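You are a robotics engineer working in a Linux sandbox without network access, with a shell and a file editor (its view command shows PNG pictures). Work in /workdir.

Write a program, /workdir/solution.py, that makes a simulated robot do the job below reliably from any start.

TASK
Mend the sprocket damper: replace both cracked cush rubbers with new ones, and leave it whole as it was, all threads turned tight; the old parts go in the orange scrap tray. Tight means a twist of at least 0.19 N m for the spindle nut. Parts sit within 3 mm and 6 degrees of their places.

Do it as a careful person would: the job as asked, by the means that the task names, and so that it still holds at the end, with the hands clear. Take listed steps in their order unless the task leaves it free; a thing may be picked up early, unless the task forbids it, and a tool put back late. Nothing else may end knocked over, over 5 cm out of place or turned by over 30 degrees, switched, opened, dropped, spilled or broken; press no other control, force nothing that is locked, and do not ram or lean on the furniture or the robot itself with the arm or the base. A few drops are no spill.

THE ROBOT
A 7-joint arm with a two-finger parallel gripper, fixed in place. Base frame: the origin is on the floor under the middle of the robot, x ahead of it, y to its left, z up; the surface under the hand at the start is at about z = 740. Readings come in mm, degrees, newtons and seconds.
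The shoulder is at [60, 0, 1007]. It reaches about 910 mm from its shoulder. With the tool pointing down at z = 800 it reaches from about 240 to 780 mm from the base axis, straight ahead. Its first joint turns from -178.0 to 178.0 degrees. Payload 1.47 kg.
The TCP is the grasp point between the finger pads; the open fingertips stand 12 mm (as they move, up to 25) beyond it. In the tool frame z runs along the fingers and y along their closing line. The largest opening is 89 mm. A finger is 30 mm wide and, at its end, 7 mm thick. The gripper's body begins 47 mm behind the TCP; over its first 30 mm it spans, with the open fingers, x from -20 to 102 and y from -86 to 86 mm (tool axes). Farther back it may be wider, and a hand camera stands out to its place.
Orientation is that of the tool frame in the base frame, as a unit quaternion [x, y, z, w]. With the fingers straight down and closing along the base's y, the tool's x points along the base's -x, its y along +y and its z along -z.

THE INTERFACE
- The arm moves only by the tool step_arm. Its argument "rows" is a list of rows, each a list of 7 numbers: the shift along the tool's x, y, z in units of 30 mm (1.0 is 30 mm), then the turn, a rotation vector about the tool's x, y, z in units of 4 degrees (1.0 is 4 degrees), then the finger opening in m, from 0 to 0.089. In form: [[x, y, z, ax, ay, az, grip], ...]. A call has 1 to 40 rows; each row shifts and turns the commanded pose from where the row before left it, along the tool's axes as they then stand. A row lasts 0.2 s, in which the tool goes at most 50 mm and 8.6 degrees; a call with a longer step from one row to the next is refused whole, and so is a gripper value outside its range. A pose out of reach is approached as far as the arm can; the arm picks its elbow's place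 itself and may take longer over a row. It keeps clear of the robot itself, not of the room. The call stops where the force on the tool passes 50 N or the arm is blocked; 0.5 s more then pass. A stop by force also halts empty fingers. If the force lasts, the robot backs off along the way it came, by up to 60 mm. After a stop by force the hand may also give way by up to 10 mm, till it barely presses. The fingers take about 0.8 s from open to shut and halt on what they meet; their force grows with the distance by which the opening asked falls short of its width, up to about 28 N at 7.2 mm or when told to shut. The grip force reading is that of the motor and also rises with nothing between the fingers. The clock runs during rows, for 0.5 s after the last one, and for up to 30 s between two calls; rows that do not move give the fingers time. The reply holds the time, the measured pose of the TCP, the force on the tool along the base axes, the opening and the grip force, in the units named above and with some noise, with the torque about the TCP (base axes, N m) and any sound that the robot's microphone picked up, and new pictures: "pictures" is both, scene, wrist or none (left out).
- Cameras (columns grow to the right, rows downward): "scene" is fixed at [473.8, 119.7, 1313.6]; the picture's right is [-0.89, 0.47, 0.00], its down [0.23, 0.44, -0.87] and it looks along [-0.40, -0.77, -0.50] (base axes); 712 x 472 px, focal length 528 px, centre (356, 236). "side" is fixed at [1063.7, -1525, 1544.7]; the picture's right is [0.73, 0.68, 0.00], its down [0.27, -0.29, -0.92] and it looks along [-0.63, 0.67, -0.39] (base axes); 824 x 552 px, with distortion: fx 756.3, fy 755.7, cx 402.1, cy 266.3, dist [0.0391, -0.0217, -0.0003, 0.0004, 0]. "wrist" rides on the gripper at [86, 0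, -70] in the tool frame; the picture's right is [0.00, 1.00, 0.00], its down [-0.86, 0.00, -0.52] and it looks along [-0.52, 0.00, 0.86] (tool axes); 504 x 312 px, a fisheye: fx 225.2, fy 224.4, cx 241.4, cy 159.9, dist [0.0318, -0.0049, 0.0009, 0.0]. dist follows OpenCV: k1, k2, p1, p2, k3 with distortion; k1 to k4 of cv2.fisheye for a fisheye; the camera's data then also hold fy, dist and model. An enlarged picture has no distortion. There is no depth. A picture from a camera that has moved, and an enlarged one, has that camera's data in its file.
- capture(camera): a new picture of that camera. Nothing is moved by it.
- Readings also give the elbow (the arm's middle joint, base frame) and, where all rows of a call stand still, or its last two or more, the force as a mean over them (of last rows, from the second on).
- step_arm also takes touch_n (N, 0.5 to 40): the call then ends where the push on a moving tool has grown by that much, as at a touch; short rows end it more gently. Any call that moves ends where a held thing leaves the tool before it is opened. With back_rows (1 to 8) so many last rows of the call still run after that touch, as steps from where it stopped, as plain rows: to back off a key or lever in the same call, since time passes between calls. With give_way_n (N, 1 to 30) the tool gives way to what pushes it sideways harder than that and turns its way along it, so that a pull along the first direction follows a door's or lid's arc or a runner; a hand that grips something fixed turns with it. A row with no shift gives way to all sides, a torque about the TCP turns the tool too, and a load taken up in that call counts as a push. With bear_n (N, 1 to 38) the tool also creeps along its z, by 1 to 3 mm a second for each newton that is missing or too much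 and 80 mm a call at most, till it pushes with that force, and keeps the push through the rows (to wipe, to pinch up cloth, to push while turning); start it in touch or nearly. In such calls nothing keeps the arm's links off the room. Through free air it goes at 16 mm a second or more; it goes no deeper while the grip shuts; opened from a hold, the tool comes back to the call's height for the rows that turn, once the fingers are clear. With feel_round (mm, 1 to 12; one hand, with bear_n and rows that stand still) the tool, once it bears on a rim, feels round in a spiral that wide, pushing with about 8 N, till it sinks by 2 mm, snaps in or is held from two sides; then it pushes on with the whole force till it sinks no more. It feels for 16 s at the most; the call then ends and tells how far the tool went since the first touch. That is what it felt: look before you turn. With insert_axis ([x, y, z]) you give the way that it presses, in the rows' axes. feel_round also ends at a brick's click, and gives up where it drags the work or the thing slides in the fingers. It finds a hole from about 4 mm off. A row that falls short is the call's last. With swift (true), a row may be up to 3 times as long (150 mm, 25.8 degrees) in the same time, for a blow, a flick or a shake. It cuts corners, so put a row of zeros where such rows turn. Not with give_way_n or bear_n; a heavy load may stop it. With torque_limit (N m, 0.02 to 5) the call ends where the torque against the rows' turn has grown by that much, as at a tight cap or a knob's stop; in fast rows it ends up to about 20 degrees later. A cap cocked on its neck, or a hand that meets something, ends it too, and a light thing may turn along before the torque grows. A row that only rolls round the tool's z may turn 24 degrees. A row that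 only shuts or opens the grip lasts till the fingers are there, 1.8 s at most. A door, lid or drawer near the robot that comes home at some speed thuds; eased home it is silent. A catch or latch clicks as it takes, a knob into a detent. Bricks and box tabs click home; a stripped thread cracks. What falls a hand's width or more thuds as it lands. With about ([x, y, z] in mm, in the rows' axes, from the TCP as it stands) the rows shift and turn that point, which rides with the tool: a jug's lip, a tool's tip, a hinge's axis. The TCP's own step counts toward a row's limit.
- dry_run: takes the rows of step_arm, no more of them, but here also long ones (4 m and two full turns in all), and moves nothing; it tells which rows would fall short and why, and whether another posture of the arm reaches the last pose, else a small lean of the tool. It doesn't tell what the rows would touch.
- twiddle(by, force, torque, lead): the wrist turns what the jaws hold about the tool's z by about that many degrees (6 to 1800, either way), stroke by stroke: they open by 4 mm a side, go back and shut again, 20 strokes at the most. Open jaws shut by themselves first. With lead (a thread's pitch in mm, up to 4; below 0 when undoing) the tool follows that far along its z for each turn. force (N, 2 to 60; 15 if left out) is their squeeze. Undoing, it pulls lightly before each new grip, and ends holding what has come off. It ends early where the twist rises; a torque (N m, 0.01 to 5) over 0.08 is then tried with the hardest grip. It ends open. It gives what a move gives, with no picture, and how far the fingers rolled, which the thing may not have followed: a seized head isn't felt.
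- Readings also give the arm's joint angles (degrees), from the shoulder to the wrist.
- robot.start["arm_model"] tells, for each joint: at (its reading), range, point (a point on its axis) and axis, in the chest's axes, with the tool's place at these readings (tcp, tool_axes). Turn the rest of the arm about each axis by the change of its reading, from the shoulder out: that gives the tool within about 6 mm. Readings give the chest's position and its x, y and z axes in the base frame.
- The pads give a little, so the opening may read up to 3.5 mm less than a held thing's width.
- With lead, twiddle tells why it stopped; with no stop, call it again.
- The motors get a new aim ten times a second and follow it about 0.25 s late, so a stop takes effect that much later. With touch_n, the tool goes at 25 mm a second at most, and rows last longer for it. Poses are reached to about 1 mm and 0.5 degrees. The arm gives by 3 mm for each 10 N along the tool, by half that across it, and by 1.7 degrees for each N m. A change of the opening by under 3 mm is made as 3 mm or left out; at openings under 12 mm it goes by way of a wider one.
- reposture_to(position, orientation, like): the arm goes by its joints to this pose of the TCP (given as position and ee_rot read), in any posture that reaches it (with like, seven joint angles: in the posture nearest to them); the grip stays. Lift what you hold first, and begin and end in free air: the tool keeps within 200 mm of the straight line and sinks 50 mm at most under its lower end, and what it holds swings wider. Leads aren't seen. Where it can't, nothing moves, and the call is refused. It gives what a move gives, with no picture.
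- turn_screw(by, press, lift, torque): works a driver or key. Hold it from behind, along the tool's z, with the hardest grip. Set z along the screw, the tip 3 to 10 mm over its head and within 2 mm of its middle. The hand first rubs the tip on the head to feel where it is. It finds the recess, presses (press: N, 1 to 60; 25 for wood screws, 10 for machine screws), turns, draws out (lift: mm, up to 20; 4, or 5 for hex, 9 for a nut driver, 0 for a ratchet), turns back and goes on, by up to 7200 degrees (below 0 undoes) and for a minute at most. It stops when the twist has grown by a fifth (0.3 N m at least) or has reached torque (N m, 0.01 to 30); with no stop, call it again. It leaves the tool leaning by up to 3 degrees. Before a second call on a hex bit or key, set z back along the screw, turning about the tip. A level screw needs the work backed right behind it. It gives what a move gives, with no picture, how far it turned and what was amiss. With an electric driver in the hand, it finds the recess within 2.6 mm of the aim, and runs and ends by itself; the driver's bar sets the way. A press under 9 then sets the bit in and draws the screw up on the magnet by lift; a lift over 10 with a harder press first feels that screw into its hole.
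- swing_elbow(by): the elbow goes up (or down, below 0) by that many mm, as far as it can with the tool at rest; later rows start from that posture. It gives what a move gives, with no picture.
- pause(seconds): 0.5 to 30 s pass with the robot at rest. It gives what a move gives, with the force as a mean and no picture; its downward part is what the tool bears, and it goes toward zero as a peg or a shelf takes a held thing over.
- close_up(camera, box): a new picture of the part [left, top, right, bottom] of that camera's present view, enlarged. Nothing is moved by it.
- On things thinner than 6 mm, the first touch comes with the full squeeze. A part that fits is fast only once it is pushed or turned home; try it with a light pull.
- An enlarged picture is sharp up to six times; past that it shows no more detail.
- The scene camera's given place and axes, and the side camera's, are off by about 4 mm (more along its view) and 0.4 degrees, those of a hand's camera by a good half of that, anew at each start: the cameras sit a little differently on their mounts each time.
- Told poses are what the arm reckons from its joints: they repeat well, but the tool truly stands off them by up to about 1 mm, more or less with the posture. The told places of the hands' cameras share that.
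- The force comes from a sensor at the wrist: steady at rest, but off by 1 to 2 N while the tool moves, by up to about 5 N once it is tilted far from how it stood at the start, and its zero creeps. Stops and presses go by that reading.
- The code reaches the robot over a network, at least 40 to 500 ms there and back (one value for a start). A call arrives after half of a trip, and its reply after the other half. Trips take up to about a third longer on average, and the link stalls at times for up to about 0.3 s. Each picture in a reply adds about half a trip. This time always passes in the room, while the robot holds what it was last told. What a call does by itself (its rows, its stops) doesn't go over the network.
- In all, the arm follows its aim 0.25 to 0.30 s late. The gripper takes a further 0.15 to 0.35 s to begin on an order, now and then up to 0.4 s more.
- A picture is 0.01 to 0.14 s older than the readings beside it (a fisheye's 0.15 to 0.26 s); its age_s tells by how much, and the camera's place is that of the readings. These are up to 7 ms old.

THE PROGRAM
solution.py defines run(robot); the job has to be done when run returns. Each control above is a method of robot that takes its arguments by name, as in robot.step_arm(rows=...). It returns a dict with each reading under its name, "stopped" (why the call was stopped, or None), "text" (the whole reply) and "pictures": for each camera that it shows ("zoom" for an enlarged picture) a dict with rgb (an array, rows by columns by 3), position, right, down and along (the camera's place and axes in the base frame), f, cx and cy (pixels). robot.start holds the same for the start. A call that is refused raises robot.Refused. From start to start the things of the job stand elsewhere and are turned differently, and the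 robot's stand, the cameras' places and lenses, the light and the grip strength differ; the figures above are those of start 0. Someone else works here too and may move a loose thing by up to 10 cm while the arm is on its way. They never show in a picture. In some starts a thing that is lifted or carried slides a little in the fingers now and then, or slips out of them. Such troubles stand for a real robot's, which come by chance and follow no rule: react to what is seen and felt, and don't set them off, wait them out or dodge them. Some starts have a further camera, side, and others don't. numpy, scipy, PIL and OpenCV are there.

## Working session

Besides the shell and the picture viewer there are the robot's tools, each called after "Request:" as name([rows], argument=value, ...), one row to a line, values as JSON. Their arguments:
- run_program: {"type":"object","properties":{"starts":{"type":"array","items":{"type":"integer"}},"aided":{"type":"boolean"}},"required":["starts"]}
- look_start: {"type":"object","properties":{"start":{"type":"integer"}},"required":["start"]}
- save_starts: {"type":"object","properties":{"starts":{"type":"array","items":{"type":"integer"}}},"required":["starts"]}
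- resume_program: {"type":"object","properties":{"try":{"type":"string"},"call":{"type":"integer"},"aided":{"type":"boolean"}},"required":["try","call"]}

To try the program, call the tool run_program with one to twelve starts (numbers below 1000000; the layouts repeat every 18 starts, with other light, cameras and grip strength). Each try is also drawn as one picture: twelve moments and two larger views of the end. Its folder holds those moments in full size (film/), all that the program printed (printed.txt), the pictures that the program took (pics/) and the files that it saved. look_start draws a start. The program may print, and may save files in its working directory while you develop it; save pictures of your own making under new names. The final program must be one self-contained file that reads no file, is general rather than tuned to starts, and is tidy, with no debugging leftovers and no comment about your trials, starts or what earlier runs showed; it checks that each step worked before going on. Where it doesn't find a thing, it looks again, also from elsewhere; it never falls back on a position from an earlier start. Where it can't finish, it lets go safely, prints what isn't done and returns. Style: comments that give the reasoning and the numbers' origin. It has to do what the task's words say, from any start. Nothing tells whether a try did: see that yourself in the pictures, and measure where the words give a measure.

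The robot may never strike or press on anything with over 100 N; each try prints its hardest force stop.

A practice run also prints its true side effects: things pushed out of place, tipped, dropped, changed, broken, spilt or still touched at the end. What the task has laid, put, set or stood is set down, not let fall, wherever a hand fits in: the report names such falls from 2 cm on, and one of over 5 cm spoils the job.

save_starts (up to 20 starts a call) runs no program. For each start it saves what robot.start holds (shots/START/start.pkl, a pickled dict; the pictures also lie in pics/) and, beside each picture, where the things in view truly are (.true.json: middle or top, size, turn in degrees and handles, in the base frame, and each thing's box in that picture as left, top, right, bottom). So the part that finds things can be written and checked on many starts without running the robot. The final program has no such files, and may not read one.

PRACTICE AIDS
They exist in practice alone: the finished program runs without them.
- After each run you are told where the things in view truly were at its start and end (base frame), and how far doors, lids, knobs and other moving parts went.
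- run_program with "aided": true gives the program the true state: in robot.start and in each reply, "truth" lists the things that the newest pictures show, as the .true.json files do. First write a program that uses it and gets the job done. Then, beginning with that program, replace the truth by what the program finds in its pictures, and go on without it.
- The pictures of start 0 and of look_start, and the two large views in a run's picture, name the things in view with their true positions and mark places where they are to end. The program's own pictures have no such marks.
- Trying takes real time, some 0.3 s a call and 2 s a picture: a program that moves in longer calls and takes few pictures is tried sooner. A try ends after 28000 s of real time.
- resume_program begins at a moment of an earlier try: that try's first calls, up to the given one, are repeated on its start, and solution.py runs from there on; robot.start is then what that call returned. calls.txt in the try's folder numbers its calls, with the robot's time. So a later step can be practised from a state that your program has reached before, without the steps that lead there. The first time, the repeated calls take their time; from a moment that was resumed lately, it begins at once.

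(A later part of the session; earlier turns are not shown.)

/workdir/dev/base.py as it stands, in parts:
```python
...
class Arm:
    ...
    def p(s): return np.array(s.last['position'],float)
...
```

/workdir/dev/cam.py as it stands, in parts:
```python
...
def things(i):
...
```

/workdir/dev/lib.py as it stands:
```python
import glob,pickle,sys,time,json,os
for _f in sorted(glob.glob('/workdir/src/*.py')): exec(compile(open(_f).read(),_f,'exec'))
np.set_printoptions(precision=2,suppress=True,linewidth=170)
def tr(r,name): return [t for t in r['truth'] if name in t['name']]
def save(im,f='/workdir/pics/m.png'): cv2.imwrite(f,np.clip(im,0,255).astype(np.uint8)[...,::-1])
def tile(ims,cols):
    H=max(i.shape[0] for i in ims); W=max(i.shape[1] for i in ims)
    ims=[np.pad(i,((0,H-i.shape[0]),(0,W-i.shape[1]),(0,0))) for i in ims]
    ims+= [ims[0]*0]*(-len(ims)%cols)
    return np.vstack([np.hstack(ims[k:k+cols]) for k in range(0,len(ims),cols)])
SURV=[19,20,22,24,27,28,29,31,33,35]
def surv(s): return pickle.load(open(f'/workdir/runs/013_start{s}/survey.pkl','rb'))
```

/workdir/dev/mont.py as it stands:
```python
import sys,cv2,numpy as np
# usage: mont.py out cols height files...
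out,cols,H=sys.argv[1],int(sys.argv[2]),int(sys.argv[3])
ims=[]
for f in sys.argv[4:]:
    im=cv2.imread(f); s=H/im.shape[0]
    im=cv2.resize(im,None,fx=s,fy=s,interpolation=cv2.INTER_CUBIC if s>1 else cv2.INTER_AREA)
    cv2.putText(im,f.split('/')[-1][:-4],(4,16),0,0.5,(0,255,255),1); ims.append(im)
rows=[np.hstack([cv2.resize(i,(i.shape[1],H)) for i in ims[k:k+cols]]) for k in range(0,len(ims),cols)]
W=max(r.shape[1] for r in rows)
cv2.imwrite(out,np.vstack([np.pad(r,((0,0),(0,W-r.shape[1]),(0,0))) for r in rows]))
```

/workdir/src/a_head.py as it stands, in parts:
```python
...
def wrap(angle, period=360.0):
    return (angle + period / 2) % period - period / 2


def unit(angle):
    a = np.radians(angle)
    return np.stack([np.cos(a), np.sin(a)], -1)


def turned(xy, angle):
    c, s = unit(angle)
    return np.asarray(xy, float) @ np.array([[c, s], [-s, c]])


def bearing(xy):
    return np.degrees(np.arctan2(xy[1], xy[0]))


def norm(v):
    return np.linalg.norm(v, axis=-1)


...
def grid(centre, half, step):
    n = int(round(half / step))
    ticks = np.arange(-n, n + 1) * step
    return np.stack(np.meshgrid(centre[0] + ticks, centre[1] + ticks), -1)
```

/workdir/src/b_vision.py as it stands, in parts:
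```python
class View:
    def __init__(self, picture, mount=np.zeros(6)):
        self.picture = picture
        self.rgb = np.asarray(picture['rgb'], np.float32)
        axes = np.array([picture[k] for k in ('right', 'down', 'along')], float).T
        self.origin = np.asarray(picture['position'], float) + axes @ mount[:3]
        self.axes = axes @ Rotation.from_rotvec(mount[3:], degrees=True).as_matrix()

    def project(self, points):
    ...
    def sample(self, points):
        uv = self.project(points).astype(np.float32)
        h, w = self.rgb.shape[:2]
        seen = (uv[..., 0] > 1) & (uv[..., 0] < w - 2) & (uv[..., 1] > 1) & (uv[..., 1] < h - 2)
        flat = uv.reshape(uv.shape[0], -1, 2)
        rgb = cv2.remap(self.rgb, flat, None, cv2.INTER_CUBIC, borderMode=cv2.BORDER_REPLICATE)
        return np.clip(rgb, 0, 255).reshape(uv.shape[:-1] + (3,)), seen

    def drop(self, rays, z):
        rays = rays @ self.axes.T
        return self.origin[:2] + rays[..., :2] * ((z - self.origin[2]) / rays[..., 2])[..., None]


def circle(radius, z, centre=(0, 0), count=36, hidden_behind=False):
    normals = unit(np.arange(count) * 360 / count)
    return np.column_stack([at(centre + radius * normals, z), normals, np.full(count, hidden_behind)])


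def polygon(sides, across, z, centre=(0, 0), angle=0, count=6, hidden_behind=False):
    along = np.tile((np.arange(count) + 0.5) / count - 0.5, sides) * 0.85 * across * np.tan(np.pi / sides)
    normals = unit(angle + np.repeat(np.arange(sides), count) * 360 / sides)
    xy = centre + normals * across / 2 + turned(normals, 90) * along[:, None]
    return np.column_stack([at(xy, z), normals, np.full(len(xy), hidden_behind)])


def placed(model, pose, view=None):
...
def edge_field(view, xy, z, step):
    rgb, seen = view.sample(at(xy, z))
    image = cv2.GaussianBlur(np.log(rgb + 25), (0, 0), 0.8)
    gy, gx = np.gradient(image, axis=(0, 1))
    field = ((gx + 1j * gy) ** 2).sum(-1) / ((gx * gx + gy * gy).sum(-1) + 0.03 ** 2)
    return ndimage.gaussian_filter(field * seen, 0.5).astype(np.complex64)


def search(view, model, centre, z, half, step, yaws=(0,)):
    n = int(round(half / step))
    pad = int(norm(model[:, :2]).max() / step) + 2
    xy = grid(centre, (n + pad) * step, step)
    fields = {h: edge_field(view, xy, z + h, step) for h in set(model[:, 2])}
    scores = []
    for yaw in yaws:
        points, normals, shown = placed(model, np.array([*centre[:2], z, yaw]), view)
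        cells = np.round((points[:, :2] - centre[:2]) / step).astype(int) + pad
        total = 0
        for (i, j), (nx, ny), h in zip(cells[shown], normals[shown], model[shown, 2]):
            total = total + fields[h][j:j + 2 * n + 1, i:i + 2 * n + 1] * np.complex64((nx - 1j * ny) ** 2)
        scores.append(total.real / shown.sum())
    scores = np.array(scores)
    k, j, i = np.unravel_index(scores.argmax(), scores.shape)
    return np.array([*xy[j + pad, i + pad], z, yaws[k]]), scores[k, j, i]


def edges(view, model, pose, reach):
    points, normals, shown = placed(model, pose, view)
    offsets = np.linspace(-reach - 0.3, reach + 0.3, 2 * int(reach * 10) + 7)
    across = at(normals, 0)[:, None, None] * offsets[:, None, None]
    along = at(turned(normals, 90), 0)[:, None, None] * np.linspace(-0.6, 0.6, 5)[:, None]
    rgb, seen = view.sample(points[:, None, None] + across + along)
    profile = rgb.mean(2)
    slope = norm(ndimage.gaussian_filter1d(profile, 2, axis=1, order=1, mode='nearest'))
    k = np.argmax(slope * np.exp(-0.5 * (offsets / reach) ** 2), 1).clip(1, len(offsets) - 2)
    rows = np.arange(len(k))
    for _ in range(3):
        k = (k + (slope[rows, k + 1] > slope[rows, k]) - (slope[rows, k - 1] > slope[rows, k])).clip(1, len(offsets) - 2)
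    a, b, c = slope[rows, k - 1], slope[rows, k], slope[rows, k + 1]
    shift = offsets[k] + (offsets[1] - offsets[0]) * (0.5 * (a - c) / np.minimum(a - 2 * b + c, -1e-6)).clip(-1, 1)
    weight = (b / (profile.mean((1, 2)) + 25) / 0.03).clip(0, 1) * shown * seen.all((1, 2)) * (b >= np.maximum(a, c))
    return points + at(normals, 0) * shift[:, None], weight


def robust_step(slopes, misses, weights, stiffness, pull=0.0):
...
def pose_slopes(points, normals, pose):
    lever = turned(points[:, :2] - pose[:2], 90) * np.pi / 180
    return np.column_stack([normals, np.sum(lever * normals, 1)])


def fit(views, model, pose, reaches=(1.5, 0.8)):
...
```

View /workdir/pics/m.png

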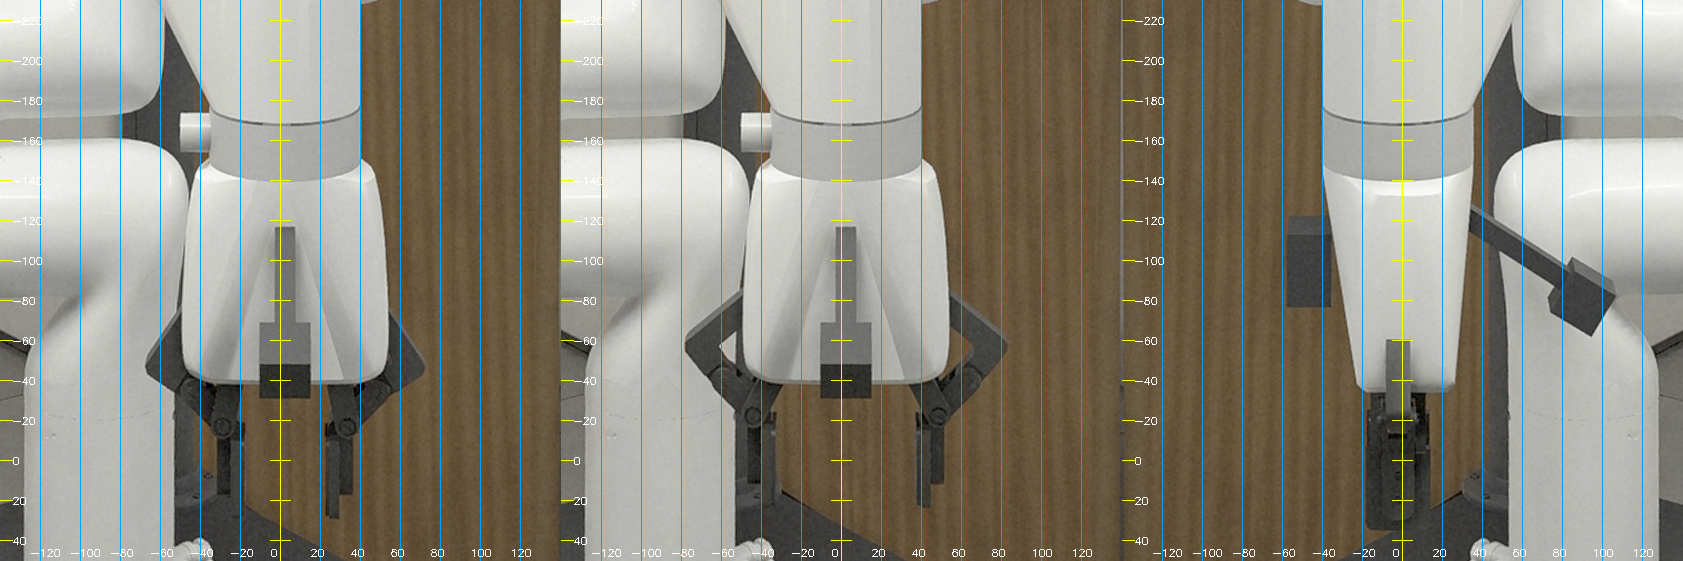

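```bash
cd /workdir && cat > src/c_models.py <<'EOF'

FIFTHS = 72.0 * np.arange(5)
PLATE = polygon(4, 170, 4, count=16)
DISC_HOLES = np.vstack([circle(8.3, 30, 48.8 * unit(a + 36), 14) for a in FIFTHS])
BOLT_HEADS = np.vstack([circle(6.9, 34, 44 * unit(a), 8) for a in FIFTHS])
BOSS = np.vstack([circle(23.9, 52), circle(18.8, 52)])
CARRIER = np.vstack([DISC_HOLES, BOLT_HEADS, BOSS])
NUT = np.vstack([polygon(6, 23.9, 15), circle(7.8, 15, count=24)])
WASHER = np.vstack([circle(17.75, 4), circle(8.3, 4, count=24)])
SPACER = np.vstack([circle(12.6, 16), circle(8.3, 16, count=30)])
RUBBER = np.vstack([circle(14.5, 25), circle(7, 26, count=24), circle(15, 0, hidden_behind=True)])
TIP = circle(4.3, 166.6, count=24)
TRAY = np.vstack([polygon(4, 1, 30)[:0]])


def tint(rgb):
    r, g, b = np.moveaxis(rgb + 6, -1, 0)
    return np.stack([r - g, (r + g) / 2 - b], -1) / (r + g + b)[..., None] * 3


def yellow(rgb):
    t = tint(rgb)
    return (t[..., 1] > 0.55) & (t[..., 0] > 0) & (t[..., 0] < 0.55 * t[..., 1])


def orange(rgb):
    t = tint(rgb)
    return (t[..., 0] > 0.6) & (t[..., 1] > 0.5)


def hub_guesses(view, bench):
    xy = grid((0, 0), 850, 5)
    rgb, seen = view.sample(at(xy, bench))
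    r = norm(grid((0, 0), 160, 5))
    ring = ((r > 70) & (r < 105)) - 0.5 * ((r > 125) & (r < 160))
    score = cv2.filter2D((yellow(rgb) & seen).astype(np.float32), -1, ring.astype(np.float32))
    score *= (norm(xy) < 780) & (norm(xy) > 250)
    peaks = np.argwhere((score == ndimage.maximum_filter(score, 17)) & (score > 20))
    guesses = [xy[j, i] for j, i in sorted(peaks, key=lambda p: -score[tuple(p)])[:5]]
    return [search(view, CARRIER, guess, bench + 74, 60, 1.5, np.arange(0, 72, 4.0)) for guess in guesses]
EOF
cat > dev/g6.py <<'EOF'
exec(open('/workdir/dev/lib.py').read())
sts=[pickle.load(open(f'shots/{i}/start.pkl','rb')) for i in range(18)]+[surv(s)[0] for s in SURV]
import sys; sys.path.insert(0,'dev'); from cam import things
for i,st in enumerate(sts):
    c=[t for t in (things(i) if i<18 else st['truth']) if 'carrier' in t['name']][0]; C=np.array(c['centre'][:2])
    o=''
    for cam in('scene','side','wrist'):
        if cam not in st['pictures']: o+=' | -'; continue
        t=time.time(); G=hub_guesses(View(st['pictures'][cam]),740)
        o+=' | '+' '.join('%.2f(%d)'%(s,norm(p[:2]-C)) for p,s in G)
    print(i,o)
EOF
time python dev/g6.py
```

```text
0  | 0.51(2) 0.22(301) 0.17(135) 0.18(213) 0.15(88) | 0.49(3) 0.24(511) 0.20(164) 0.21(151) 0.20(554) | 0.59(1) 0.19(177) 0.16(163) 0.16(44) 0.18(162)
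1  | 0.50(5) 0.17(364) 0.24(332) 0.18(93) 0.23(400) | 0.49(5) 0.21(116) 0.15(215) 0.20(88) 0.15(214) | 0.44(8) 0.23(200) 0.19(115) 0.17(149) 0.19(125)
2  | 0.54(7) 0.17(388) 0.20(487) 0.29(348) 0.17(127) | 0.46(10) 0.15(193) 0.21(161) 0.18(95) 0.18(94) | 0.61(6) 0.17(187) 0.17(84) 0.22(167) 0.19(134)
3  | 0.44(16) 0.13(763) 0.15(595) 0.11(1259) 0.13(1259) | 0.43(44) 0.15(401) 0.21(73) 0.20(73) 0.13(124) | 0.51(6) 0.26(176) 0.27(176) 0.20(87) 0.19(87)
4  | 0.51(9) 0.15(257) 0.19(385) 0.16(61) 0.19(382) | 0.49(22) 0.16(56) 0.16(63) 0.20(174) 0.15(94) | 0.48(1) 0.17(77) 0.18(122) 0.12(135) 0.12(135)
5  | 0.49(14) 0.15(153) 0.25(257) 0.19(162) 0.14(425) | 0.51(14) 0.22(160) 0.17(90) 0.17(100) 0.17(100) | 0.34(4) 0.20(84) 0.20(85) 0.20(73) 0.13(93)
6  | 0.48(8) 0.28(457) 0.19(86) 0.19(166) 0.22(302) | 0.52(2) 0.23(171) 0.16(98) 0.16(98) 0.15(161) | 0.60(2) 0.21(459) 0.14(359) 0.22(277) 0.18(79)
7  | 0.50(9) 0.13(438) 0.14(382) 0.14(381) 0.19(394) | 0.59(5) 0.16(121) 0.20(180) 0.15(104) 0.19(157) | 0.50(9) 0.23(130) 0.22(130) 0.17(613) 0.19(725)
8  | 0.52(10) 0.16(251) 0.16(291) 0.14(397) 0.18(310) | 0.56(3) 0.20(156) 0.18(185) 0.15(156) 0.15(155) | 0.67(1) 0.23(140) 0.20(526) 0.20(526) 0.19(527)
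9  | 0.49(8) 0.13(334) 0.16(293) 0.18(170) 0.19(179) | 0.50(20) 0.23(177) 0.18(174) 0.15(85) 0.16(149) | 0.60(6) 0.18(73) 0.20(195) 0.20(109) 0.20(109)
10  | 0.43(7) 0.19(186) 0.18(129) 0.18(90) 0.22(115) | 0.40(2) 0.13(454) 0.11(532) 0.19(78) 0.19(78) | 0.38(7) 0.16(355) 0.16(355) 0.16(355) 0.21(446)
11  | 0.39(15) 0.08(757) 0.12(602) 0.08(846) 0.19(153) | 0.52(0) 0.21(129) 0.21(129) 0.19(86) 0.13(128) | 0.17(47) 0.23(253) 0.15(86) 0.15(86) 0.16(170)
12  | 0.46(12) 0.13(489) 0.18(139) 0.21(179) 0.15(136) | 0.54(3) 0.19(269) 0.20(79) 0.19(203) 0.14(97) | 0.49(0) 0.23(147) 0.19(72) 0.18(211) 0.18(210)
13  | 0.93(1) 0.21(217) 0.18(88) 0.15(45) 0.18(88) | 0.58(6) 0.16(376) 0.18(183) 0.16(159) 0.16(159) | 0.49(1) 0.49(0) 0.13(497) 0.21(521) 0.21(521)
14  | 0.50(1) 0.16(138) 0.18(88) 0.17(88) 0.21(156) | 0.54(10) 0.18(289) 0.18(389) 0.26(291) 0.19(143) | 0.46(5) 0.18(77) 0.18(175) 0.24(110) 0.24(108)
15  | 0.52(3) 0.20(270) 0.20(270) 0.21(234) 0.19(180) | 0.47(12) 0.15(344) 0.22(76) 0.19(669) 0.12(453) | 0.43(4) 0.27(235) 0.28(235) 0.20(136) 0.21(92)
16  | 0.47(22) 0.25(288) 0.17(55) 0.19(159) 0.19(151) | 0.55(2) 0.13(542) 0.19(529) 0.22(158) 0.21(169) | 0.53(4) 0.24(173) 0.18(74) 0.20(157) 0.23(287)
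17  | 0.35(27) 0.12(811) 0.11(853) 0.11(851) 0.16(123) | 0.52(17) 0.17(436) 0.17(191) 0.13(192) 0.19(137) | 0.44(2) 0.19(99) 0.21(195) 0.24(282) 0.22(171)
18  | 0.46(7) 0.18(362) 0.14(399) 0.17(398) 0.17(181) | 0.58(20) 0.20(78) 0.20(170) 0.16(94) 0.17(186) | 0.48(1) 0.32(305) 0.13(96) 0.13(94) 0.14(92)
19  | 0.48(5) 0.19(85) 0.19(73) 0.21(193) 0.20(193) | 0.53(9) 0.18(141) 0.17(190) 0.19(217) 0.07(450) | 0.60(1) 0.30(269) 0.18(412) 0.11(417) 0.20(499)
20  | 0.51(10) 0.17(133) 0.22(133) 0.22(132) 0.22(133) | 0.56(9) 0.19(101) 0.19(117) 0.20(323) 0.20(318) | 0.52(3) 0.21(96) 0.20(96) 0.16(234) 0.16(235)
21  | 0.58(6) 0.14(278) 0.17(132) 0.17(132) 0.15(97) | 0.52(8) 0.19(81) 0.16(116) 0.18(116) 0.17(150) | 0.42(5) 0.17(638) 0.17(637) 0.25(663) 0.23(139)
22  | 0.42(4) 0.17(90) 0.18(91) 0.19(207) 0.23(132) | 0.54(2) 0.20(336) 0.19(111) 0.18(220) 0.18(115) | 0.17(455) 0.17(456) 0.21(516) 0.21(515) 0.21(516)
23  | 0.47(9) 0.17(94) 0.18(94) 0.23(130) 0.18(112) | 0.55(9) 0.26(138) 0.16(129) 0.16(192) 0.17(209) | 0.38(3) 0.15(500) 0.20(542) 0.17(100) 0.17(101)
24  | 0.42(4) 0.28(250) 0.27(249) 0.19(120) 0.21(101) | 0.47(6) 0.11(753) 0.12(516) 0.10(1113) 0.10(1108) | 0.49(7) 0.23(249) 0.24(249) 0.17(132) 0.14(93)
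25  | 0.38(24) 0.18(177) 0.18(123) 0.17(123) 0.15(286) | 0.53(5) 0.53(5) 0.17(129) 0.15(206) 0.18(72) | 0.62(2) 0.62(1) 0.31(290) 0.32(289) 0.12(434)
26  | 0.50(4) 0.20(268) 0.18(195) 0.19(160) 0.20(88) | 0.47(14) 0.22(181) 0.12(881) 0.18(327) 0.17(85) | 0.57(2) 0.26(224) 0.19(217) 0.20(201) 0.17(175)
27  | 0.54(5) 0.17(416) 0.18(514) 0.17(343) 0.20(205) | 0.51(3) 0.20(262) 0.15(222) 0.15(222) 0.20(84) | 0.45(2) 0.15(113) 0.15(208) 0.20(93) 0.16(131)
real	0m18.942s
user	0m18.692s
sys	0m0.532s
```

```bash
cd /workdir && R=runs/008_start0/pics; python dev/mont.py pics/m.png 6 300 $(ls $R/*zoom.png | head -18)
```

```text
(no output)
```

View /workdir/pics/m.png

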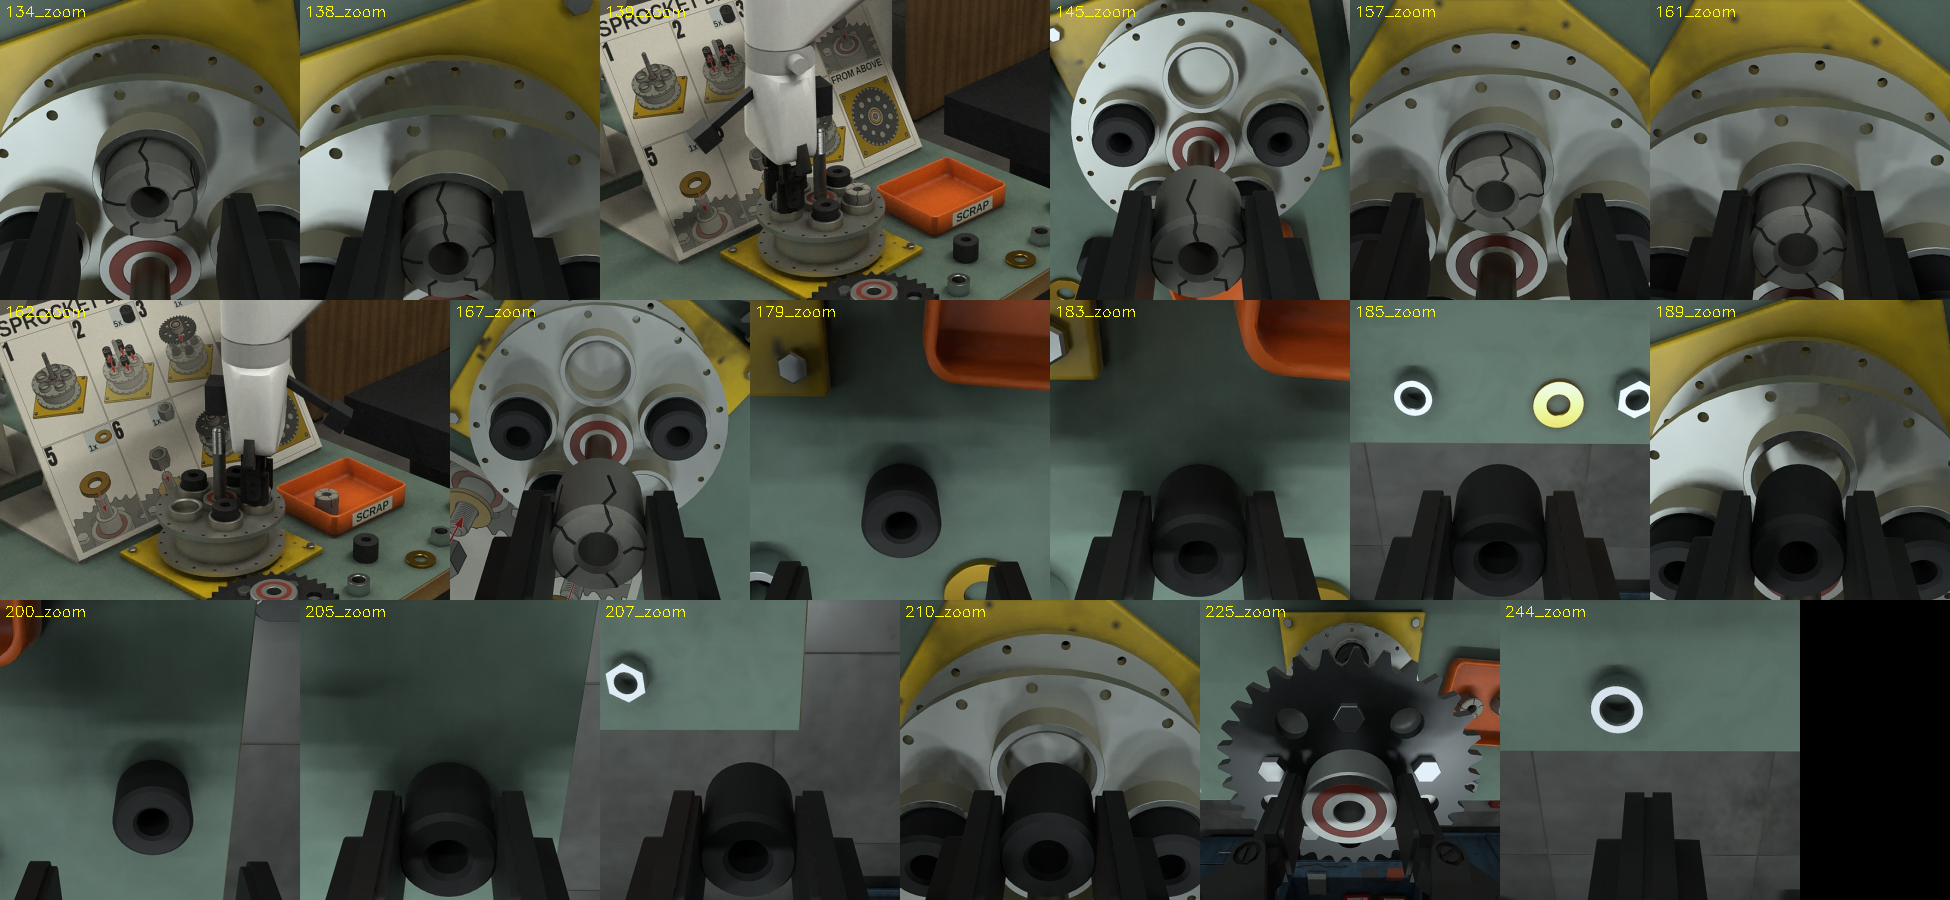

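```bash
cd /workdir && cat runs/0*/printed.txt | grep -o "stop [a-z].*" | sort | uniq -c | sort -rn | head; cat runs/0*/printed.txt | grep -o "stopped: .*" | cut -c1-250 | sort | uniq -c | sort -rn | head -20; cat dev/e8.py
```

```text
      5 stop the twist at the wrist rose to the torqu
      5 stop stopped in row 14: the force on the tool
      5 stop stopped in row 10: it sank and bears aga
      4 stop stopped in row 8: the force on the tool 
      4 stop stopped in row 11: the force on the tool changed by as much as was asked; the commanded pose now lies on the row's line, as far along as the tool got
      2 stop stopped in row 7: the force on the tool 
      2 stop stopped in row 12: the force on the tool
      2 stop stopped in row 10: the force on the tool changed by as much as was asked; the commanded pose now lies on the row's line, as far along as the tool got
      2 stop stopped in row 10: the force on the tool
      1 stop the grip shut on nothing
      5 stopped: the twist at the wrist rose to the torque asked for
      2 stopped: the grip shut on nothing
      2 stopped: it has come off its thread and is still held
def run(robot):
    a=Arm(robot)
    H=np.array([65.1,-579.9])
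    def T(*n): tell(robot.capture(camera='wrist'),*n)
    def cup(ang): return H+44*np.array([np.cos(np.radians(ang)),np.sin(np.radians(ang))])
    def feel(n,r=3):
        a.last=robot.step_arm(rows=[[0]*6+[a.grip]]*10,bear_n=n,feel_round=r); a.sync(); a.show('feel %g'%n); a.note()
    def held():
        if a.last['finger_gap']<5: raise RuntimeError('lost')
    def press(n):
        for k in range(8):
            F=np.array(a.last['ft_force']); dz=min(6,(n-F[2])*0.55)
            if F[2]>n-2: break
            a.cp=a.cp+0; p=a.cp+[F[0]*0.25,F[1]*0.25,-dz]
            a.last=robot.step_arm(rows=a.rows(p,a.cpsi,0,step=3)); a.cp=p; a.show('press')
    ang,src=36,(205,-296); c=cup(ang)
    a.up(80)
    a.go([*src,960],180,grip=50); a.go([*src,830]); a.go([*src,778.8],step=8); a.jaw(0)
    a.go([*src,960]); held(); a.go([*c,960],ang); a.go([*c,870],step=15); held()
    a.go([*c,858],step=4); feel(15); T('black')
    a.jaw(40); a.go([*c,880],step=10); a.jaw(0); a.go([*c,850],step=2,touch_n=3,tag='touch'); press(38); a.go([*c,960],step=15); T('black')
    C=np.array([222,-655.])
    a.go([*C,960],180,grip=70); a.go([*C,830]); a.go([*C,799.5],step=5); a.jaw(0); a.go([*C,983],step=15); a.go([*H,983]); held()
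    a.go([*H,955],step=5); a.go([*H,948],step=5); feel(10); T('carrier')
    if a.p[2]>877: feel(15); T('carrier')
    a.jaw(70); a.go([*H,960]); T('carrier')
    for nm,src,zg,op,zt in (('spacer',(235,-530.5),767.8,40,893.8),('washer',(245,-430.5),765,50,907)):
        a.go([*src,960],grip=op); a.go([*src,800]); a.go([*src,zg],step=5); a.jaw(0); a.go([*src,960],step=10); held()
        a.go([*H,960]); a.go([*H,936],step=5); feel(6); T(nm)
        a.jaw(op); a.go([*H,960]); T(nm)
    src=(235,-380.5)
    a.go([*src,960],grip=40); a.go([*src,800]); a.go([*src,768],step=5); a.jaw(0); a.go([*src,960],step=10); held()
    a.go([*H,960]); a.go([*H,938],step=5); feel(8); T('nut'); a.zoom()
```

```bash
cd /workdir && python - <<'EOF'
s=open('src/b_vision.py').read()
i=s.index('def search('); j=s.index('def edges(')
s=s[:i]+'''def match(view, model, centre, z, half, step, yaws=(0,)):
    n = int(round(half / step))
    pad = int(norm(model[:, :2]).max() / step) + 2
    xy = grid(centre, (n + pad) * step, step)
    fields = {h: edge_field(view, xy, z + h, step) for h in set(model[:, 2])}
    scores = []
    for yaw in yaws:
        points, normals, shown = placed(model, np.array([*centre[:2], z, yaw]), view)
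        cells = np.round((points[:, :2] - centre[:2]) / step).astype(int) + pad
        total = 0
        for (i, j), (nx, ny), h in zip(cells[shown], normals[shown], model[shown, 2]):
            total = total + fields[h][j:j + 2 * n + 1, i:i + 2 * n + 1] * np.complex64((nx - 1j * ny) ** 2)
        scores.append(total.real / shown.sum())
    return xy[pad:-pad, pad:-pad], np.max(scores, 0), np.asarray(yaws)[np.argmax(scores, 0)]


def sightings(view, model, centre, z, half, step, yaws=(0,), count=5):
    xy, score, yaw = match(view, model, centre, z, half, step, yaws)
    peaks = np.argwhere(score == ndimage.maximum_filter(score, int(20 / step)))
    peaks = peaks[np.argsort(-score[tuple(peaks.T)])[:count]]
    return [(np.array([*xy[j, i], z, yaw[j, i]]), score[j, i]) for j, i in peaks]


def search(view, model, centre, z, half, step, yaws=(0,)):
    return sightings(view, model, centre, z, half, step, yaws, 1)[0]


'''+s[j:]
open('src/b_vision.py','w').write(s)
EOF
cat > src/c_models.py <<'EOF'

def oblong(length, width, z, count=12):
    along = np.linspace(-0.38, 0.38, count)
    return np.array([[*(n * reach / 2 + turned(n, 90) * t * side), z, *n, 0]
                     for n, reach, side in zip(unit(90.0 * np.arange(4)), [length, width] * 2, [width, length] * 2)
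                     for t in along])


FIFTHS = 72.0 * np.arange(5)
CUP_RING = 44
PLATE_RIMS = polygon(4, 170, 4, count=16)
DISC_RIMS = np.vstack([circle(8.3, 30, 48.8 * unit(a + 36), 14) for a in FIFTHS]
                      + [circle(23.9, 52), circle(18.8, 52)])
BOLT_RIMS = np.vstack([circle(6.9, 34, CUP_RING * unit(a), 8) for a in FIFTHS])
TIP_RIM = circle(4.3, 0, count=24)
TIP_HEIGHT = 166.6
TRAY_RIM = oblong(130, 110, 30)
TRAY_FLOOR = 4


class Kind:
    def __init__(self, rims, period, radius, height, width, opening, tips, seat, push):
        self.rims, self.period, self.radius, self.height, self.width = rims, period, radius, height, width
        self.opening, self.tips, self.seat, self.push = opening, tips, seat, push
        self.yaws = np.arange(0, period, 4.0) if period else (0,)


NUT = Kind(np.vstack([polygon(6, 23.9, 15), circle(7.8, 15, count=24)]),
           period=60, radius=14, height=15, width=24, opening=40, tips=2.5, seat=146, push=8)
WASHER = Kind(np.vstack([circle(17.75, 4), circle(8.3, 4, count=24)]),
              period=0, radius=18, height=4, width=36, opening=50, tips=0.3, seat=142, push=6)
SPACER = Kind(np.vstack([circle(12.6, 16), circle(8.3, 16, count=30)]),
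              period=0, radius=13, height=16, width=26, opening=40, tips=3, seat=126, push=6)
CARRIER = Kind(np.vstack([DISC_RIMS, BOLT_RIMS]),
               period=72, radius=74, height=52, width=50, opening=70, tips=37, seat=74, push=10)
RUBBER = Kind(np.vstack([circle(15, 23.3), circle(7, 26, count=18), circle(15, 0, hidden_behind=True)]),
              period=0, radius=15, height=26, width=26.5, opening=42, tips=14, seat=66, push=15)


def tint(rgb):
    r, g, b = np.moveaxis(rgb + 6, -1, 0)
    return np.stack([r - g, (r + g) / 2 - b], -1) / (r + g + b)[..., None] * 3


def yellow(rgb):
    t = tint(rgb)
    return (t[..., 1] > 0.55) & (t[..., 0] > 0) & (t[..., 0] < 0.55 * t[..., 1])


def orange(rgb):
    t = tint(rgb)
    return (t[..., 0] > 0.6) & (t[..., 1] > 0.5)


def ring_colours(view, pose, radii, height):
    xy = pose[:2] + np.multiply.outer(np.asarray(radii, float), unit(np.arange(0, 360, 4)))
    rgb, seen = view.sample(at(xy, pose[2] + height))
    return rgb.reshape(-1, 3)


def hub_guesses(view, bench):
    xy = grid((0, 0), 850, 5)
    rgb, seen = view.sample(at(xy, bench))
    r = norm(grid((0, 0), 160, 5))
    ring = ((r > 70) & (r < 105)) - 0.5 * ((r > 125) & (r < 160))
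    score = cv2.filter2D((yellow(rgb) & seen).astype(np.float32), -1, ring.astype(np.float32))
    score *= (norm(xy) < 780) & (norm(xy) > 250)
    peaks = np.argwhere((score == ndimage.maximum_filter(score, 17)) & (score > 20))
    guesses = [xy[j, i] for j, i in sorted(peaks, key=lambda p: -score[tuple(p)])[:4]]
    return [search(view, CARRIER.rims, guess, bench + CARRIER.seat, 60, 1.5, CARRIER.yaws) for guess in guesses]


def tray_in(view, centre, bench, half):
    xy = grid(centre, half, 3)
    rgb, seen = view.sample(at(xy, bench + 25))
    mask = (orange(rgb) & seen).astype(np.float32)
    share = cv2.blur(mask, (35, 35)) * 2 - cv2.blur(mask, (71, 71)) * 2
    if share.max() < 0.5:
        return None, 0
    guess = xy[np.unravel_index(share.argmax(), share.shape)]
    pose, score = search(view, TRAY_RIM, guess, bench, 33, 1.5, np.arange(0, 180, 3.0))
    return fit([view], TRAY_RIM, pose, (2.5, 1.5)), score

EOF
cat > src/d_arm.py <<'EOF'

class Trouble(Exception):
    pass


class GiveUp(Exception):
    pass


SHOULDER = np.array([60.0, 0.0, 1007.0])
WRIST_LENGTH = 250
STRETCH = 705
ROLL_LIMIT = 165
UP = np.array([0.0, 0.0, 1.0])
LEVEL = np.zeros(3)


def finger_reach(gap):
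    return np.interp(gap, [0, 12, 24, 30, 36, 45, 56, 70, 89], [24.1, 24.9, 24.9, 24.8, 24.5, 23.3, 21.8, 18.6, 12.2])


def attitude(heading, lean=LEVEL):
    c, s = unit(heading)
    return Rotation.from_rotvec(lean, degrees=True).as_matrix() @ np.array([[c, s, 0], [s, -c, 0], [0, 0, -1]])


def heading_and_lean(rotation):
    x, y, z, w = Rotation.from_matrix(rotation @ attitude(0).T).as_quat()
    heading = wrap(2 * np.degrees(np.arctan2(z, w)))
    return heading, Rotation.from_matrix(rotation @ attitude(heading).T).as_rotvec(degrees=True)


def azimuth(position):
    return bearing(position[:2] - SHOULDER[:2])


def reaching_lean(position, lean=LEVEL):
    outward = at(unit(azimuth(position) - 90), 0)
    for extra in range(36):
        if norm(position - WRIST_LENGTH * attitude(0, lean + extra * outward)[:, 2] - SHOULDER) <= STRETCH:
            return lean + extra * outward
    raise Trouble('the place is out of reach')


class Arm:
    def __init__(self, robot):
        self.robot = robot
        self.opening = min(robot.start['finger_gap'], 89)
        self.holding = False
        self.read(robot.start)
        self.take_over_pose()

    def read(self, reply):
        self.position = np.array(reply['position'], float)
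        self.rotation = Rotation.from_quat(reply['ee_rot']).as_matrix()
        self.heading, self.lean = heading_and_lean(self.rotation)
        self.force = np.array(reply['ft_force'], float)
        self.torque = np.array(reply['wrist_torque'], float)
        self.gap = reply['finger_gap']
        self.roll = reply['joint angles'][6]
        self.stopped = reply['stopped'] or ''

    def take_over_pose(self, share=1.0):
        if share == 1.0:
            self.aim, self.aim_rotation = self.position, self.rotation
        else:
            self.aim = self.aim + share * (self.position - self.aim)
            miss = Rotation.from_matrix(self.rotation @ self.aim_rotation.T).as_rotvec()
            self.aim_rotation = Rotation.from_rotvec(share * miss).as_matrix() @ self.aim_rotation

    def roll_at(self, position, heading):
        return wrap(self.roll + wrap(azimuth(position) - azimuth(self.position)) - (heading - self.heading))

    def can_head(self, position, heading):
        return abs(self.roll_at(position, heading)) <= ROLL_LIMIT

    def turn_to(self, position, heading):
        return self.roll + wrap(azimuth(position) - azimuth(self.position)) - self.roll_at(position, heading)

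    def send(self, rows, **options):
        self.read(self.robot.step_arm(rows=[[*map(float, row), self.opening / 1000] for row in rows], **options))
        if self.holding and (self.gap < 10 or 'left the tool' in self.stopped):
            self.holding = False
            self.take_over_pose()
            raise Trouble('it slipped out of the fingers')

    def rows_to(self, position, heading, lean, step):
        first_heading, first_lean = heading_and_lean(self.aim_rotation)
        turn = wrap(heading - first_heading)
        turn += 360 * np.round((self.turn_to(position, heading) - turn) / 360)
        count = int(max(norm(position - self.aim) / step, (abs(turn) + norm(lean - first_lean)) / 8)) + 1
        rows, before = [], self.aim_rotation
        for k in range(1, count + 1):
            after = attitude(first_heading + turn * k / count, first_lean + (lean - first_lean) * k / count)
            rows.append([*(before.T @ (position - self.aim) / count / 30),
                         *(Rotation.from_matrix(before.T @ after).as_rotvec(degrees=True) / 4)])
            before = after
        return rows

    def move(self, position, heading=None, lean=LEVEL, step=30, touch=None, rest=0):
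        position = np.array(position, float)
        if heading is None:
            heading = heading_and_lean(self.aim_rotation)[0]
        lean = reaching_lean(position, lean)
        rows = self.rows_to(position, heading, lean, step) + [np.zeros(6)] * rest
        for k in range(0, len(rows), 40):
            self.send(rows[k:k + 40], **({'touch_n': touch} if touch else {}))
            if self.stopped:
                break
        if touch and 'as much as was asked' in self.stopped:
            way = (position - self.aim) / norm(position - self.aim)
            self.aim = self.aim + way * ((self.position - self.aim) @ way)
            return True
        self.aim, self.aim_rotation = position, attitude(heading, lean)
        miss = norm(self.position - position)
        if self.stopped or miss > 12 or abs(wrap(self.heading - heading)) > 4:
            self.take_over_pose()
            raise Trouble(self.stopped or 'the arm fell short of its aim')
        if not touch:
            self.take_over_pose(1.0 if miss > 1.5 else 0.4)
        return False

    def settle(self, position, heading=None, lean=LEVEL, step=10):
        for _ in range(3):
            self.move(position, heading, lean, step, rest=1)
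            if norm((self.position - position)[:2]) < 0.6 and abs(self.position[2] - position[2]) < 1:
                break

    def rise(self, z, step=20):
        if self.position[2] < z - 1:
            self.move(at(self.aim, z), lean=heading_and_lean(self.aim_rotation)[1], step=step)

    def jaws(self, opening):
        self.opening = opening
        self.holding = self.holding and opening == 0
        self.send([np.zeros(6)])

    def feel_in(self, push, spiral):
        try:
            self.send([np.zeros(6)] * 10, bear_n=push, feel_round=spiral)
        finally:
            self.take_over_pose()

    def press(self, force):
        start = self.aim
        for _ in range(10):
            missing = force - self.force[2]
            if missing < 2:
                break
            target = self.aim + [*(0.25 * self.force[:2]), -min(6, 0.55 * missing)]
            self.send(self.rows_to(target, *heading_and_lean(self.aim_rotation), 3))
            self.aim = target
            if self.stopped:
                self.take_over_pose()
                break
        self.move(start + 4 * UP, step=6)

    def twiddle(self, **options):
        self.read(self.robot.twiddle(**options))
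        self.take_over_pose()
        self.holding = 'still held' in self.stopped
        self.opening = 0 if self.holding else self.gap

EOF
cat > src/e_eye.py <<'EOF'

class Eye:
    def __init__(self, robot, arm):
        self.robot, self.arm = robot, arm
        self.lens = robot.start['pictures']['wrist']
        self.mount = np.zeros(6)
        first = View(self.lens)
        self.place = arm.rotation.T @ (first.origin - arm.position)
        self.axes = arm.rotation.T @ first.axes

    def wide(self):
        return View(self.robot.capture(camera='wrist')['pictures']['wrist'], self.mount)

    def box(self, point, radius):
        right, down, along = (self.arm.rotation @ self.axes).T
        origin = self.arm.position + self.arm.rotation @ self.place
        view = View({**self.lens, 'position': origin, 'right': right, 'down': down, 'along': along}, self.mount)
        uv = view.project(point + at(radius * unit(np.arange(0, 360, 30)), 0))
        size = np.array(view.rgb.shape[1::-1])
        half = np.clip(np.ptp(uv, axis=0).max() / 2, 40, 130)
        middle = np.clip((uv.min(0) + uv.max(0)) / 2, half, size - half)
        return [float(v) for v in (*(middle - half), *(middle + half))]

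    def close(self, point, radius):
        return View(self.robot.close_up(camera='wrist', box=self.box(point, radius))['pictures']['zoom'], self.mount)

    def calibrate(self, targets):
        poses = np.array([pose for _, pose, _ in targets], float)
        for reach in (None, 1.5, 1.0, 0.7):
            slopes, misses, weights = [], [], []
            for k, (model, _, pictures) in enumerate(targets):
                points, normals = placed(model, poses[k])
                for picture in pictures:
                    view, pose = View(picture, self.mount), poses[k]
                    if reach is None:
                        pose, _ = search(view, model, pose[:2], pose[2], 10, 0.5, [pose[3]])
                    found, weight = edges(view, model, pose, reach or 1.0)
                    rays = (found - view.origin) @ view.axes

                    def miss(mount):
                        return np.sum((View(picture, mount).drop(rays, points[:, 2]) - points[:, :2]) * normals, 1)

                    slope = np.zeros((len(points), 6 + 3 * len(targets)))
                    misses.append(miss(self.mount))
                    slope[:, :6] = np.transpose([(misses[-1] - miss(self.mount + d)) / 0.01 for d in 0.01 * np.eye(6)])
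                    slope[:, 6 + 3 * k:9 + 3 * k] = pose_slopes(points, normals, poses[k])
                    slopes.append(slope)
                    weights.append(weight)
            stiffness = np.concatenate([[0.05] * 3, [3.0] * 3, np.full(3 * len(targets), 1e-3)])
            slopes, misses, weights = np.vstack(slopes), np.concatenate(misses), np.concatenate(weights)
            step = robust_step(slopes, misses, weights, stiffness, np.pad(-self.mount, (0, 3 * len(targets))))
            self.mount = self.mount + step[:6]
            poses[:, [0, 1, 3]] += step[6:].reshape(-1, 3)
        return poses, np.median(abs(misses - slopes @ step)[weights > 0.5])

EOF
cat > src/f_bench.py <<'EOF'

def hand_points(gap):
    g = gap / 2
    side = [(x, g + out, z) for x in (-15, 0, 15) for out, z in ((0, finger_reach(gap)), (7, finger_reach(gap)),
                                                                 (14, 12), (21, -12))]
    side += [(0, g + 35, -27), (0, g + 47, -42)]
    side += [(x, y, -47) for x in (-25, 0, 25) for y in (0, 17, 35, 52)]
    side += [(x, 13, -62) for x in (72, 89, 106)] + [(50, 0, -95), (-58, 20, -78)]
    return np.vstack([side, np.array(side) * [1, -1, 1]])


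def off_oblong(xy, pose, length, width):
    q = abs(turned(xy - pose[:2], -pose[3])) - [length / 2, width / 2]
    return norm(np.maximum(q, 0)) + np.minimum(q.max(-1), 0)


def gap_to(beside, above):
    return np.where((beside > 0) & (above > 0), np.hypot(beside, above), np.maximum(beside, above))


class Bench:
    CELL = 4

    def __init__(self, views, plate):
        self.plate, self.hub, self.z = plate, plate[:2], plate[2]
        self.xy = grid(self.hub, 480, self.CELL)
        plans = [view.sample(at(self.xy, self.z)) for view in views]
        near = (norm(self.xy - self.hub) > 125) & (norm(self.xy - self.hub) < 170)
        tints = np.vstack([tint(rgb)[near & seen] for rgb, seen in plans])
        self.tint = np.median(tints, 0)
        for _ in range(4):
            self.tint = np.median(tints[norm(tints - self.tint) < 0.1], 0)
        self.bare = np.any([self.is_bare(cv2.blur(rgb, (3, 3))) & seen for rgb, seen in plans], 0)

    def is_bare(self, rgb):
        return norm(tint(rgb) - self.tint) < 0.085

    def outline(self, tray, parts):
        top = self.bare | (off_oblong(self.xy, self.plate, 170, 170) < 8) | (off_oblong(self.xy, tray, 130, 110) < 8)
        for part in parts:
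            top |= norm(self.xy - part.pose[:2]) < part.kind.radius + 8
        top = ndimage.binary_closing(ndimage.binary_opening(top, iterations=1), iterations=2)
        labels, _ = ndimage.label(top)
        top = labels == labels[len(top) // 2, len(top) // 2]
        hull = cv2.fillConvexPoly(np.zeros(top.shape, np.uint8), cv2.convexHull(np.argwhere(top)[:, ::-1].copy()), 1)
        distance = ndimage.distance_transform_edt
        self.inside = self.CELL * (distance(top) - distance(~top))
        self.before_wall = self.inside + self.CELL * distance(hull == 0) * 1.2

    def lookup(self, table, xy):
        cells = (np.asarray(xy, float) - self.xy[0, 0]) / self.CELL
        return ndimage.map_coordinates(table, np.moveaxis(cells[..., ::-1], -1, 0), order=1, mode='nearest')

    def clearance(self, points, tray, parts):
        xy, height = points[..., :2], points[..., 2] - self.z
        off_axis = norm(xy - self.hub)
        gaps = [0.87 * self.lookup(self.before_wall, xy) + 0.5 * height + 6,
                gap_to(off_oblong(xy, self.plate, 170, 170), height - 10),
                gap_to(off_axis - 75, height - RUBBER.seat),
                gap_to(off_axis - 8, height - TIP_HEIGHT),
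                gap_to(abs(off_oblong(xy, tray, 127, 107)) - 2, height - 30)]
        for part in parts:
            beside, above = norm(xy - part.pose[:2]), points[..., 2] - part.pose[2]
            if part.kind is CARRIER:
                gaps += [gap_to(beside - 74, above - 34), gap_to(beside - 25, above - 52)]
            else:
                gaps.append(gap_to(beside - part.kind.radius, above - part.kind.height))
        return np.min(gaps, 0)

    def parking(self, kind, tray, parts, taken):
        xy = self.xy
        beside = [off_oblong(xy, tray, 130, 110), norm(xy - self.hub) - 75]
        beside += [norm(xy - part.pose[:2]) - part.kind.radius - (kind is CARRIER) * 15 for part in parts]
        beside += [norm(xy - spot) - radius for spot, radius in taken]
        beside, plate = np.min(beside, 0), off_oblong(xy, self.plate, 170, 170)
        far = norm(xy - SHOULDER[:2])
        if kind is CARRIER:
            slack = np.min([beside - 80, plate - 55, self.inside - 55, self.before_wall - 50], 0)
            score = np.minimum(slack, 30)
        else:
            slack = np.min([beside - 30, plate - 25, self.inside - 28], 0)
            score = np.minimum(slack, 25) + 0.15 * np.minimum(self.inside, 110)
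        score = score - 0.03 * norm(xy - self.hub) - 0.2 * np.maximum(far - 660, 0)
        score[(slack < 0) | (far > 695) | (norm(xy) < 300)] = -np.inf
        if score.max() == -np.inf:
            raise GiveUp('there is no free place on the bench')
        return xy[np.unravel_index(score.argmax(), score.shape)]

EOF
cat > dev/g7.py <<'EOF'
exec(open('/workdir/dev/lib.py').read())
class P:
    def __init__(s,kind,pose): s.kind,s.pose=kind,np.array(pose,float)
ims=[]
for s in SURV:
    st,out=surv(s); c=tr(st,'carrier')[0]; C=np.array(c['centre'][:2]); y=c['yaw']
    class R: start=st
    eye=Eye(R,Arm(R)); t=time.time()
    Z=[o[1]['pictures']['zoom'] for o in out]; Z2=[o[2]['pictures']['zoom'] for o in out]
    poses,rms=eye.calibrate([(PLATE_RIMS,[*C+2,740,y+1],Z),(DISC_RIMS,[*C+2,814,y+91],Z),(NUT.rims,[*C+2,886,y+2],Z2),(TIP_RIM,[*C+2,906.6,0],Z2)])
    V=[View(o[0]['pictures']['wrist'],eye.mount) for o in out]
    b=Bench(V,poses[0])
    T=[tray_in(v,C,740,450) for v in V]; tt=tr(st,'orange')[0]
    print(s,eye.mount,'%.2f'%rms,(poses[:,:2]-C).ravel(),b.tint,'%.1fs'%(time.time()-t))
    print('   tray',[(None if p is None else (int(norm(p[:2]-tt['centre'][:2])),int(wrap(p[3]-tt['yaw'],180)),round(float(sc),2))) for p,sc in T])
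    tray=max(T,key=lambda t:t[1])[0]
    new=[t['centre'] for r in [st]+[o[0] for o in out] for t in tr(r,'black') if t['centre'][2]<800]; new=np.unique(new,axis=0)
    for v in V: print('   rub',[(int(min(norm(new[:,:2]-p[:2]))),round(float(sc),2),int(np.median(ring_colours(v,p,[9,11,13],26)))) for p,sc in sightings(v,RUBBER.rims,C,740,400,1.5,count=4)])
    parts=[P(RUBBER,[*n[:2],740,0]) for n in new]
    b.outline(tray,parts)
    taken=[]
    for k in(CARRIER,NUT,WASHER,SPACER): taken.append((b.parking(k,tray,parts,taken),k.radius))
    im=np.stack([b.bare*255,np.clip(b.inside*2,0,255),np.clip(-b.before_wall*2,0,255)],-1).astype(np.uint8); im=cv2.resize(im,None,fx=2,fy=2)
    for sp,r in taken+[(p.pose[:2],15) for p in parts]: cv2.circle(im,tuple(((sp-b.xy[0,0])/2).astype(int)),int(r/2),(0,0,0),2)
    cv2.circle(im,tuple(((SHOULDER[:2]-b.xy[0,0])/2).astype(int)),347,(255,255,255),1)
    ims.append(im[::-1][50:-50,50:-50])
save(tile(ims,5))
EOF
python dev/g7.py
```

```text
19 [ 2.34  1.03 -3.22  0.15  0.02 -0.07] 0.09 [-0.79 -0.11 -0.76  0.06 -0.67  0.02 -0.66  0.03] [-0.16 -0.02] 0.5s
   tray [(673, 82, 0.41), (4, 0, 0.94), (3, 0, 0.92), (4, 1, 0.92)]
   rub [(3, 0.85, 60), (415, 0.52, 86), (168, 0.48, 74), (329, 0.42, 86)]
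   rub [(2, 0.83, 47), (2, 0.68, 60), (82, 0.66, 140), (218, 0.58, 28)]
   rub [(1, 0.88, 60), (3, 0.8, 47), (396, 0.55, 76), (129, 0.48, 96)]
   rub [(1, 0.78, 52), (433, 0.68, 82), (209, 0.66, 86), (406, 0.54, 94)]
20 [-0.88  0.39 -1.65  0.3  -0.19 -0.08] 0.13 [0.66 0.34 0.46 0.04 0.43 0.   0.44 0.05] [-0.08  0.08] 0.4s
   tray [(2, -1, 0.88), (3, 0, 0.92), (4, 0, 0.64), (4, 0, 0.51)]
   rub [(1, 0.83, 60), (1, 0.79, 66), (468, 0.59, 79), (173, 0.46, 154)]
   rub [(3, 0.85, 58), (5, 0.82, 61), (111, 0.73, 137), (364, 0.49, 60)]
   rub [(2, 0.83, 55), (1, 0.79, 60), (180, 0.52, 92), (361, 0.45, 98)]
   rub [(242, 0.65, 112), (319, 0.56, 100), (495, 0.48, 85), (377, 0.48, 95)]Traceback (most recent call last):
  File "/workdir/dev/g7.py", line 13, in <module>
    T=[tray_in(v,C,740,450) for v in V]; tt=tr(st,'orange')[0]
                                            ~~~~~~~~~~~~~~~^^^
IndexError: list index out of range
```

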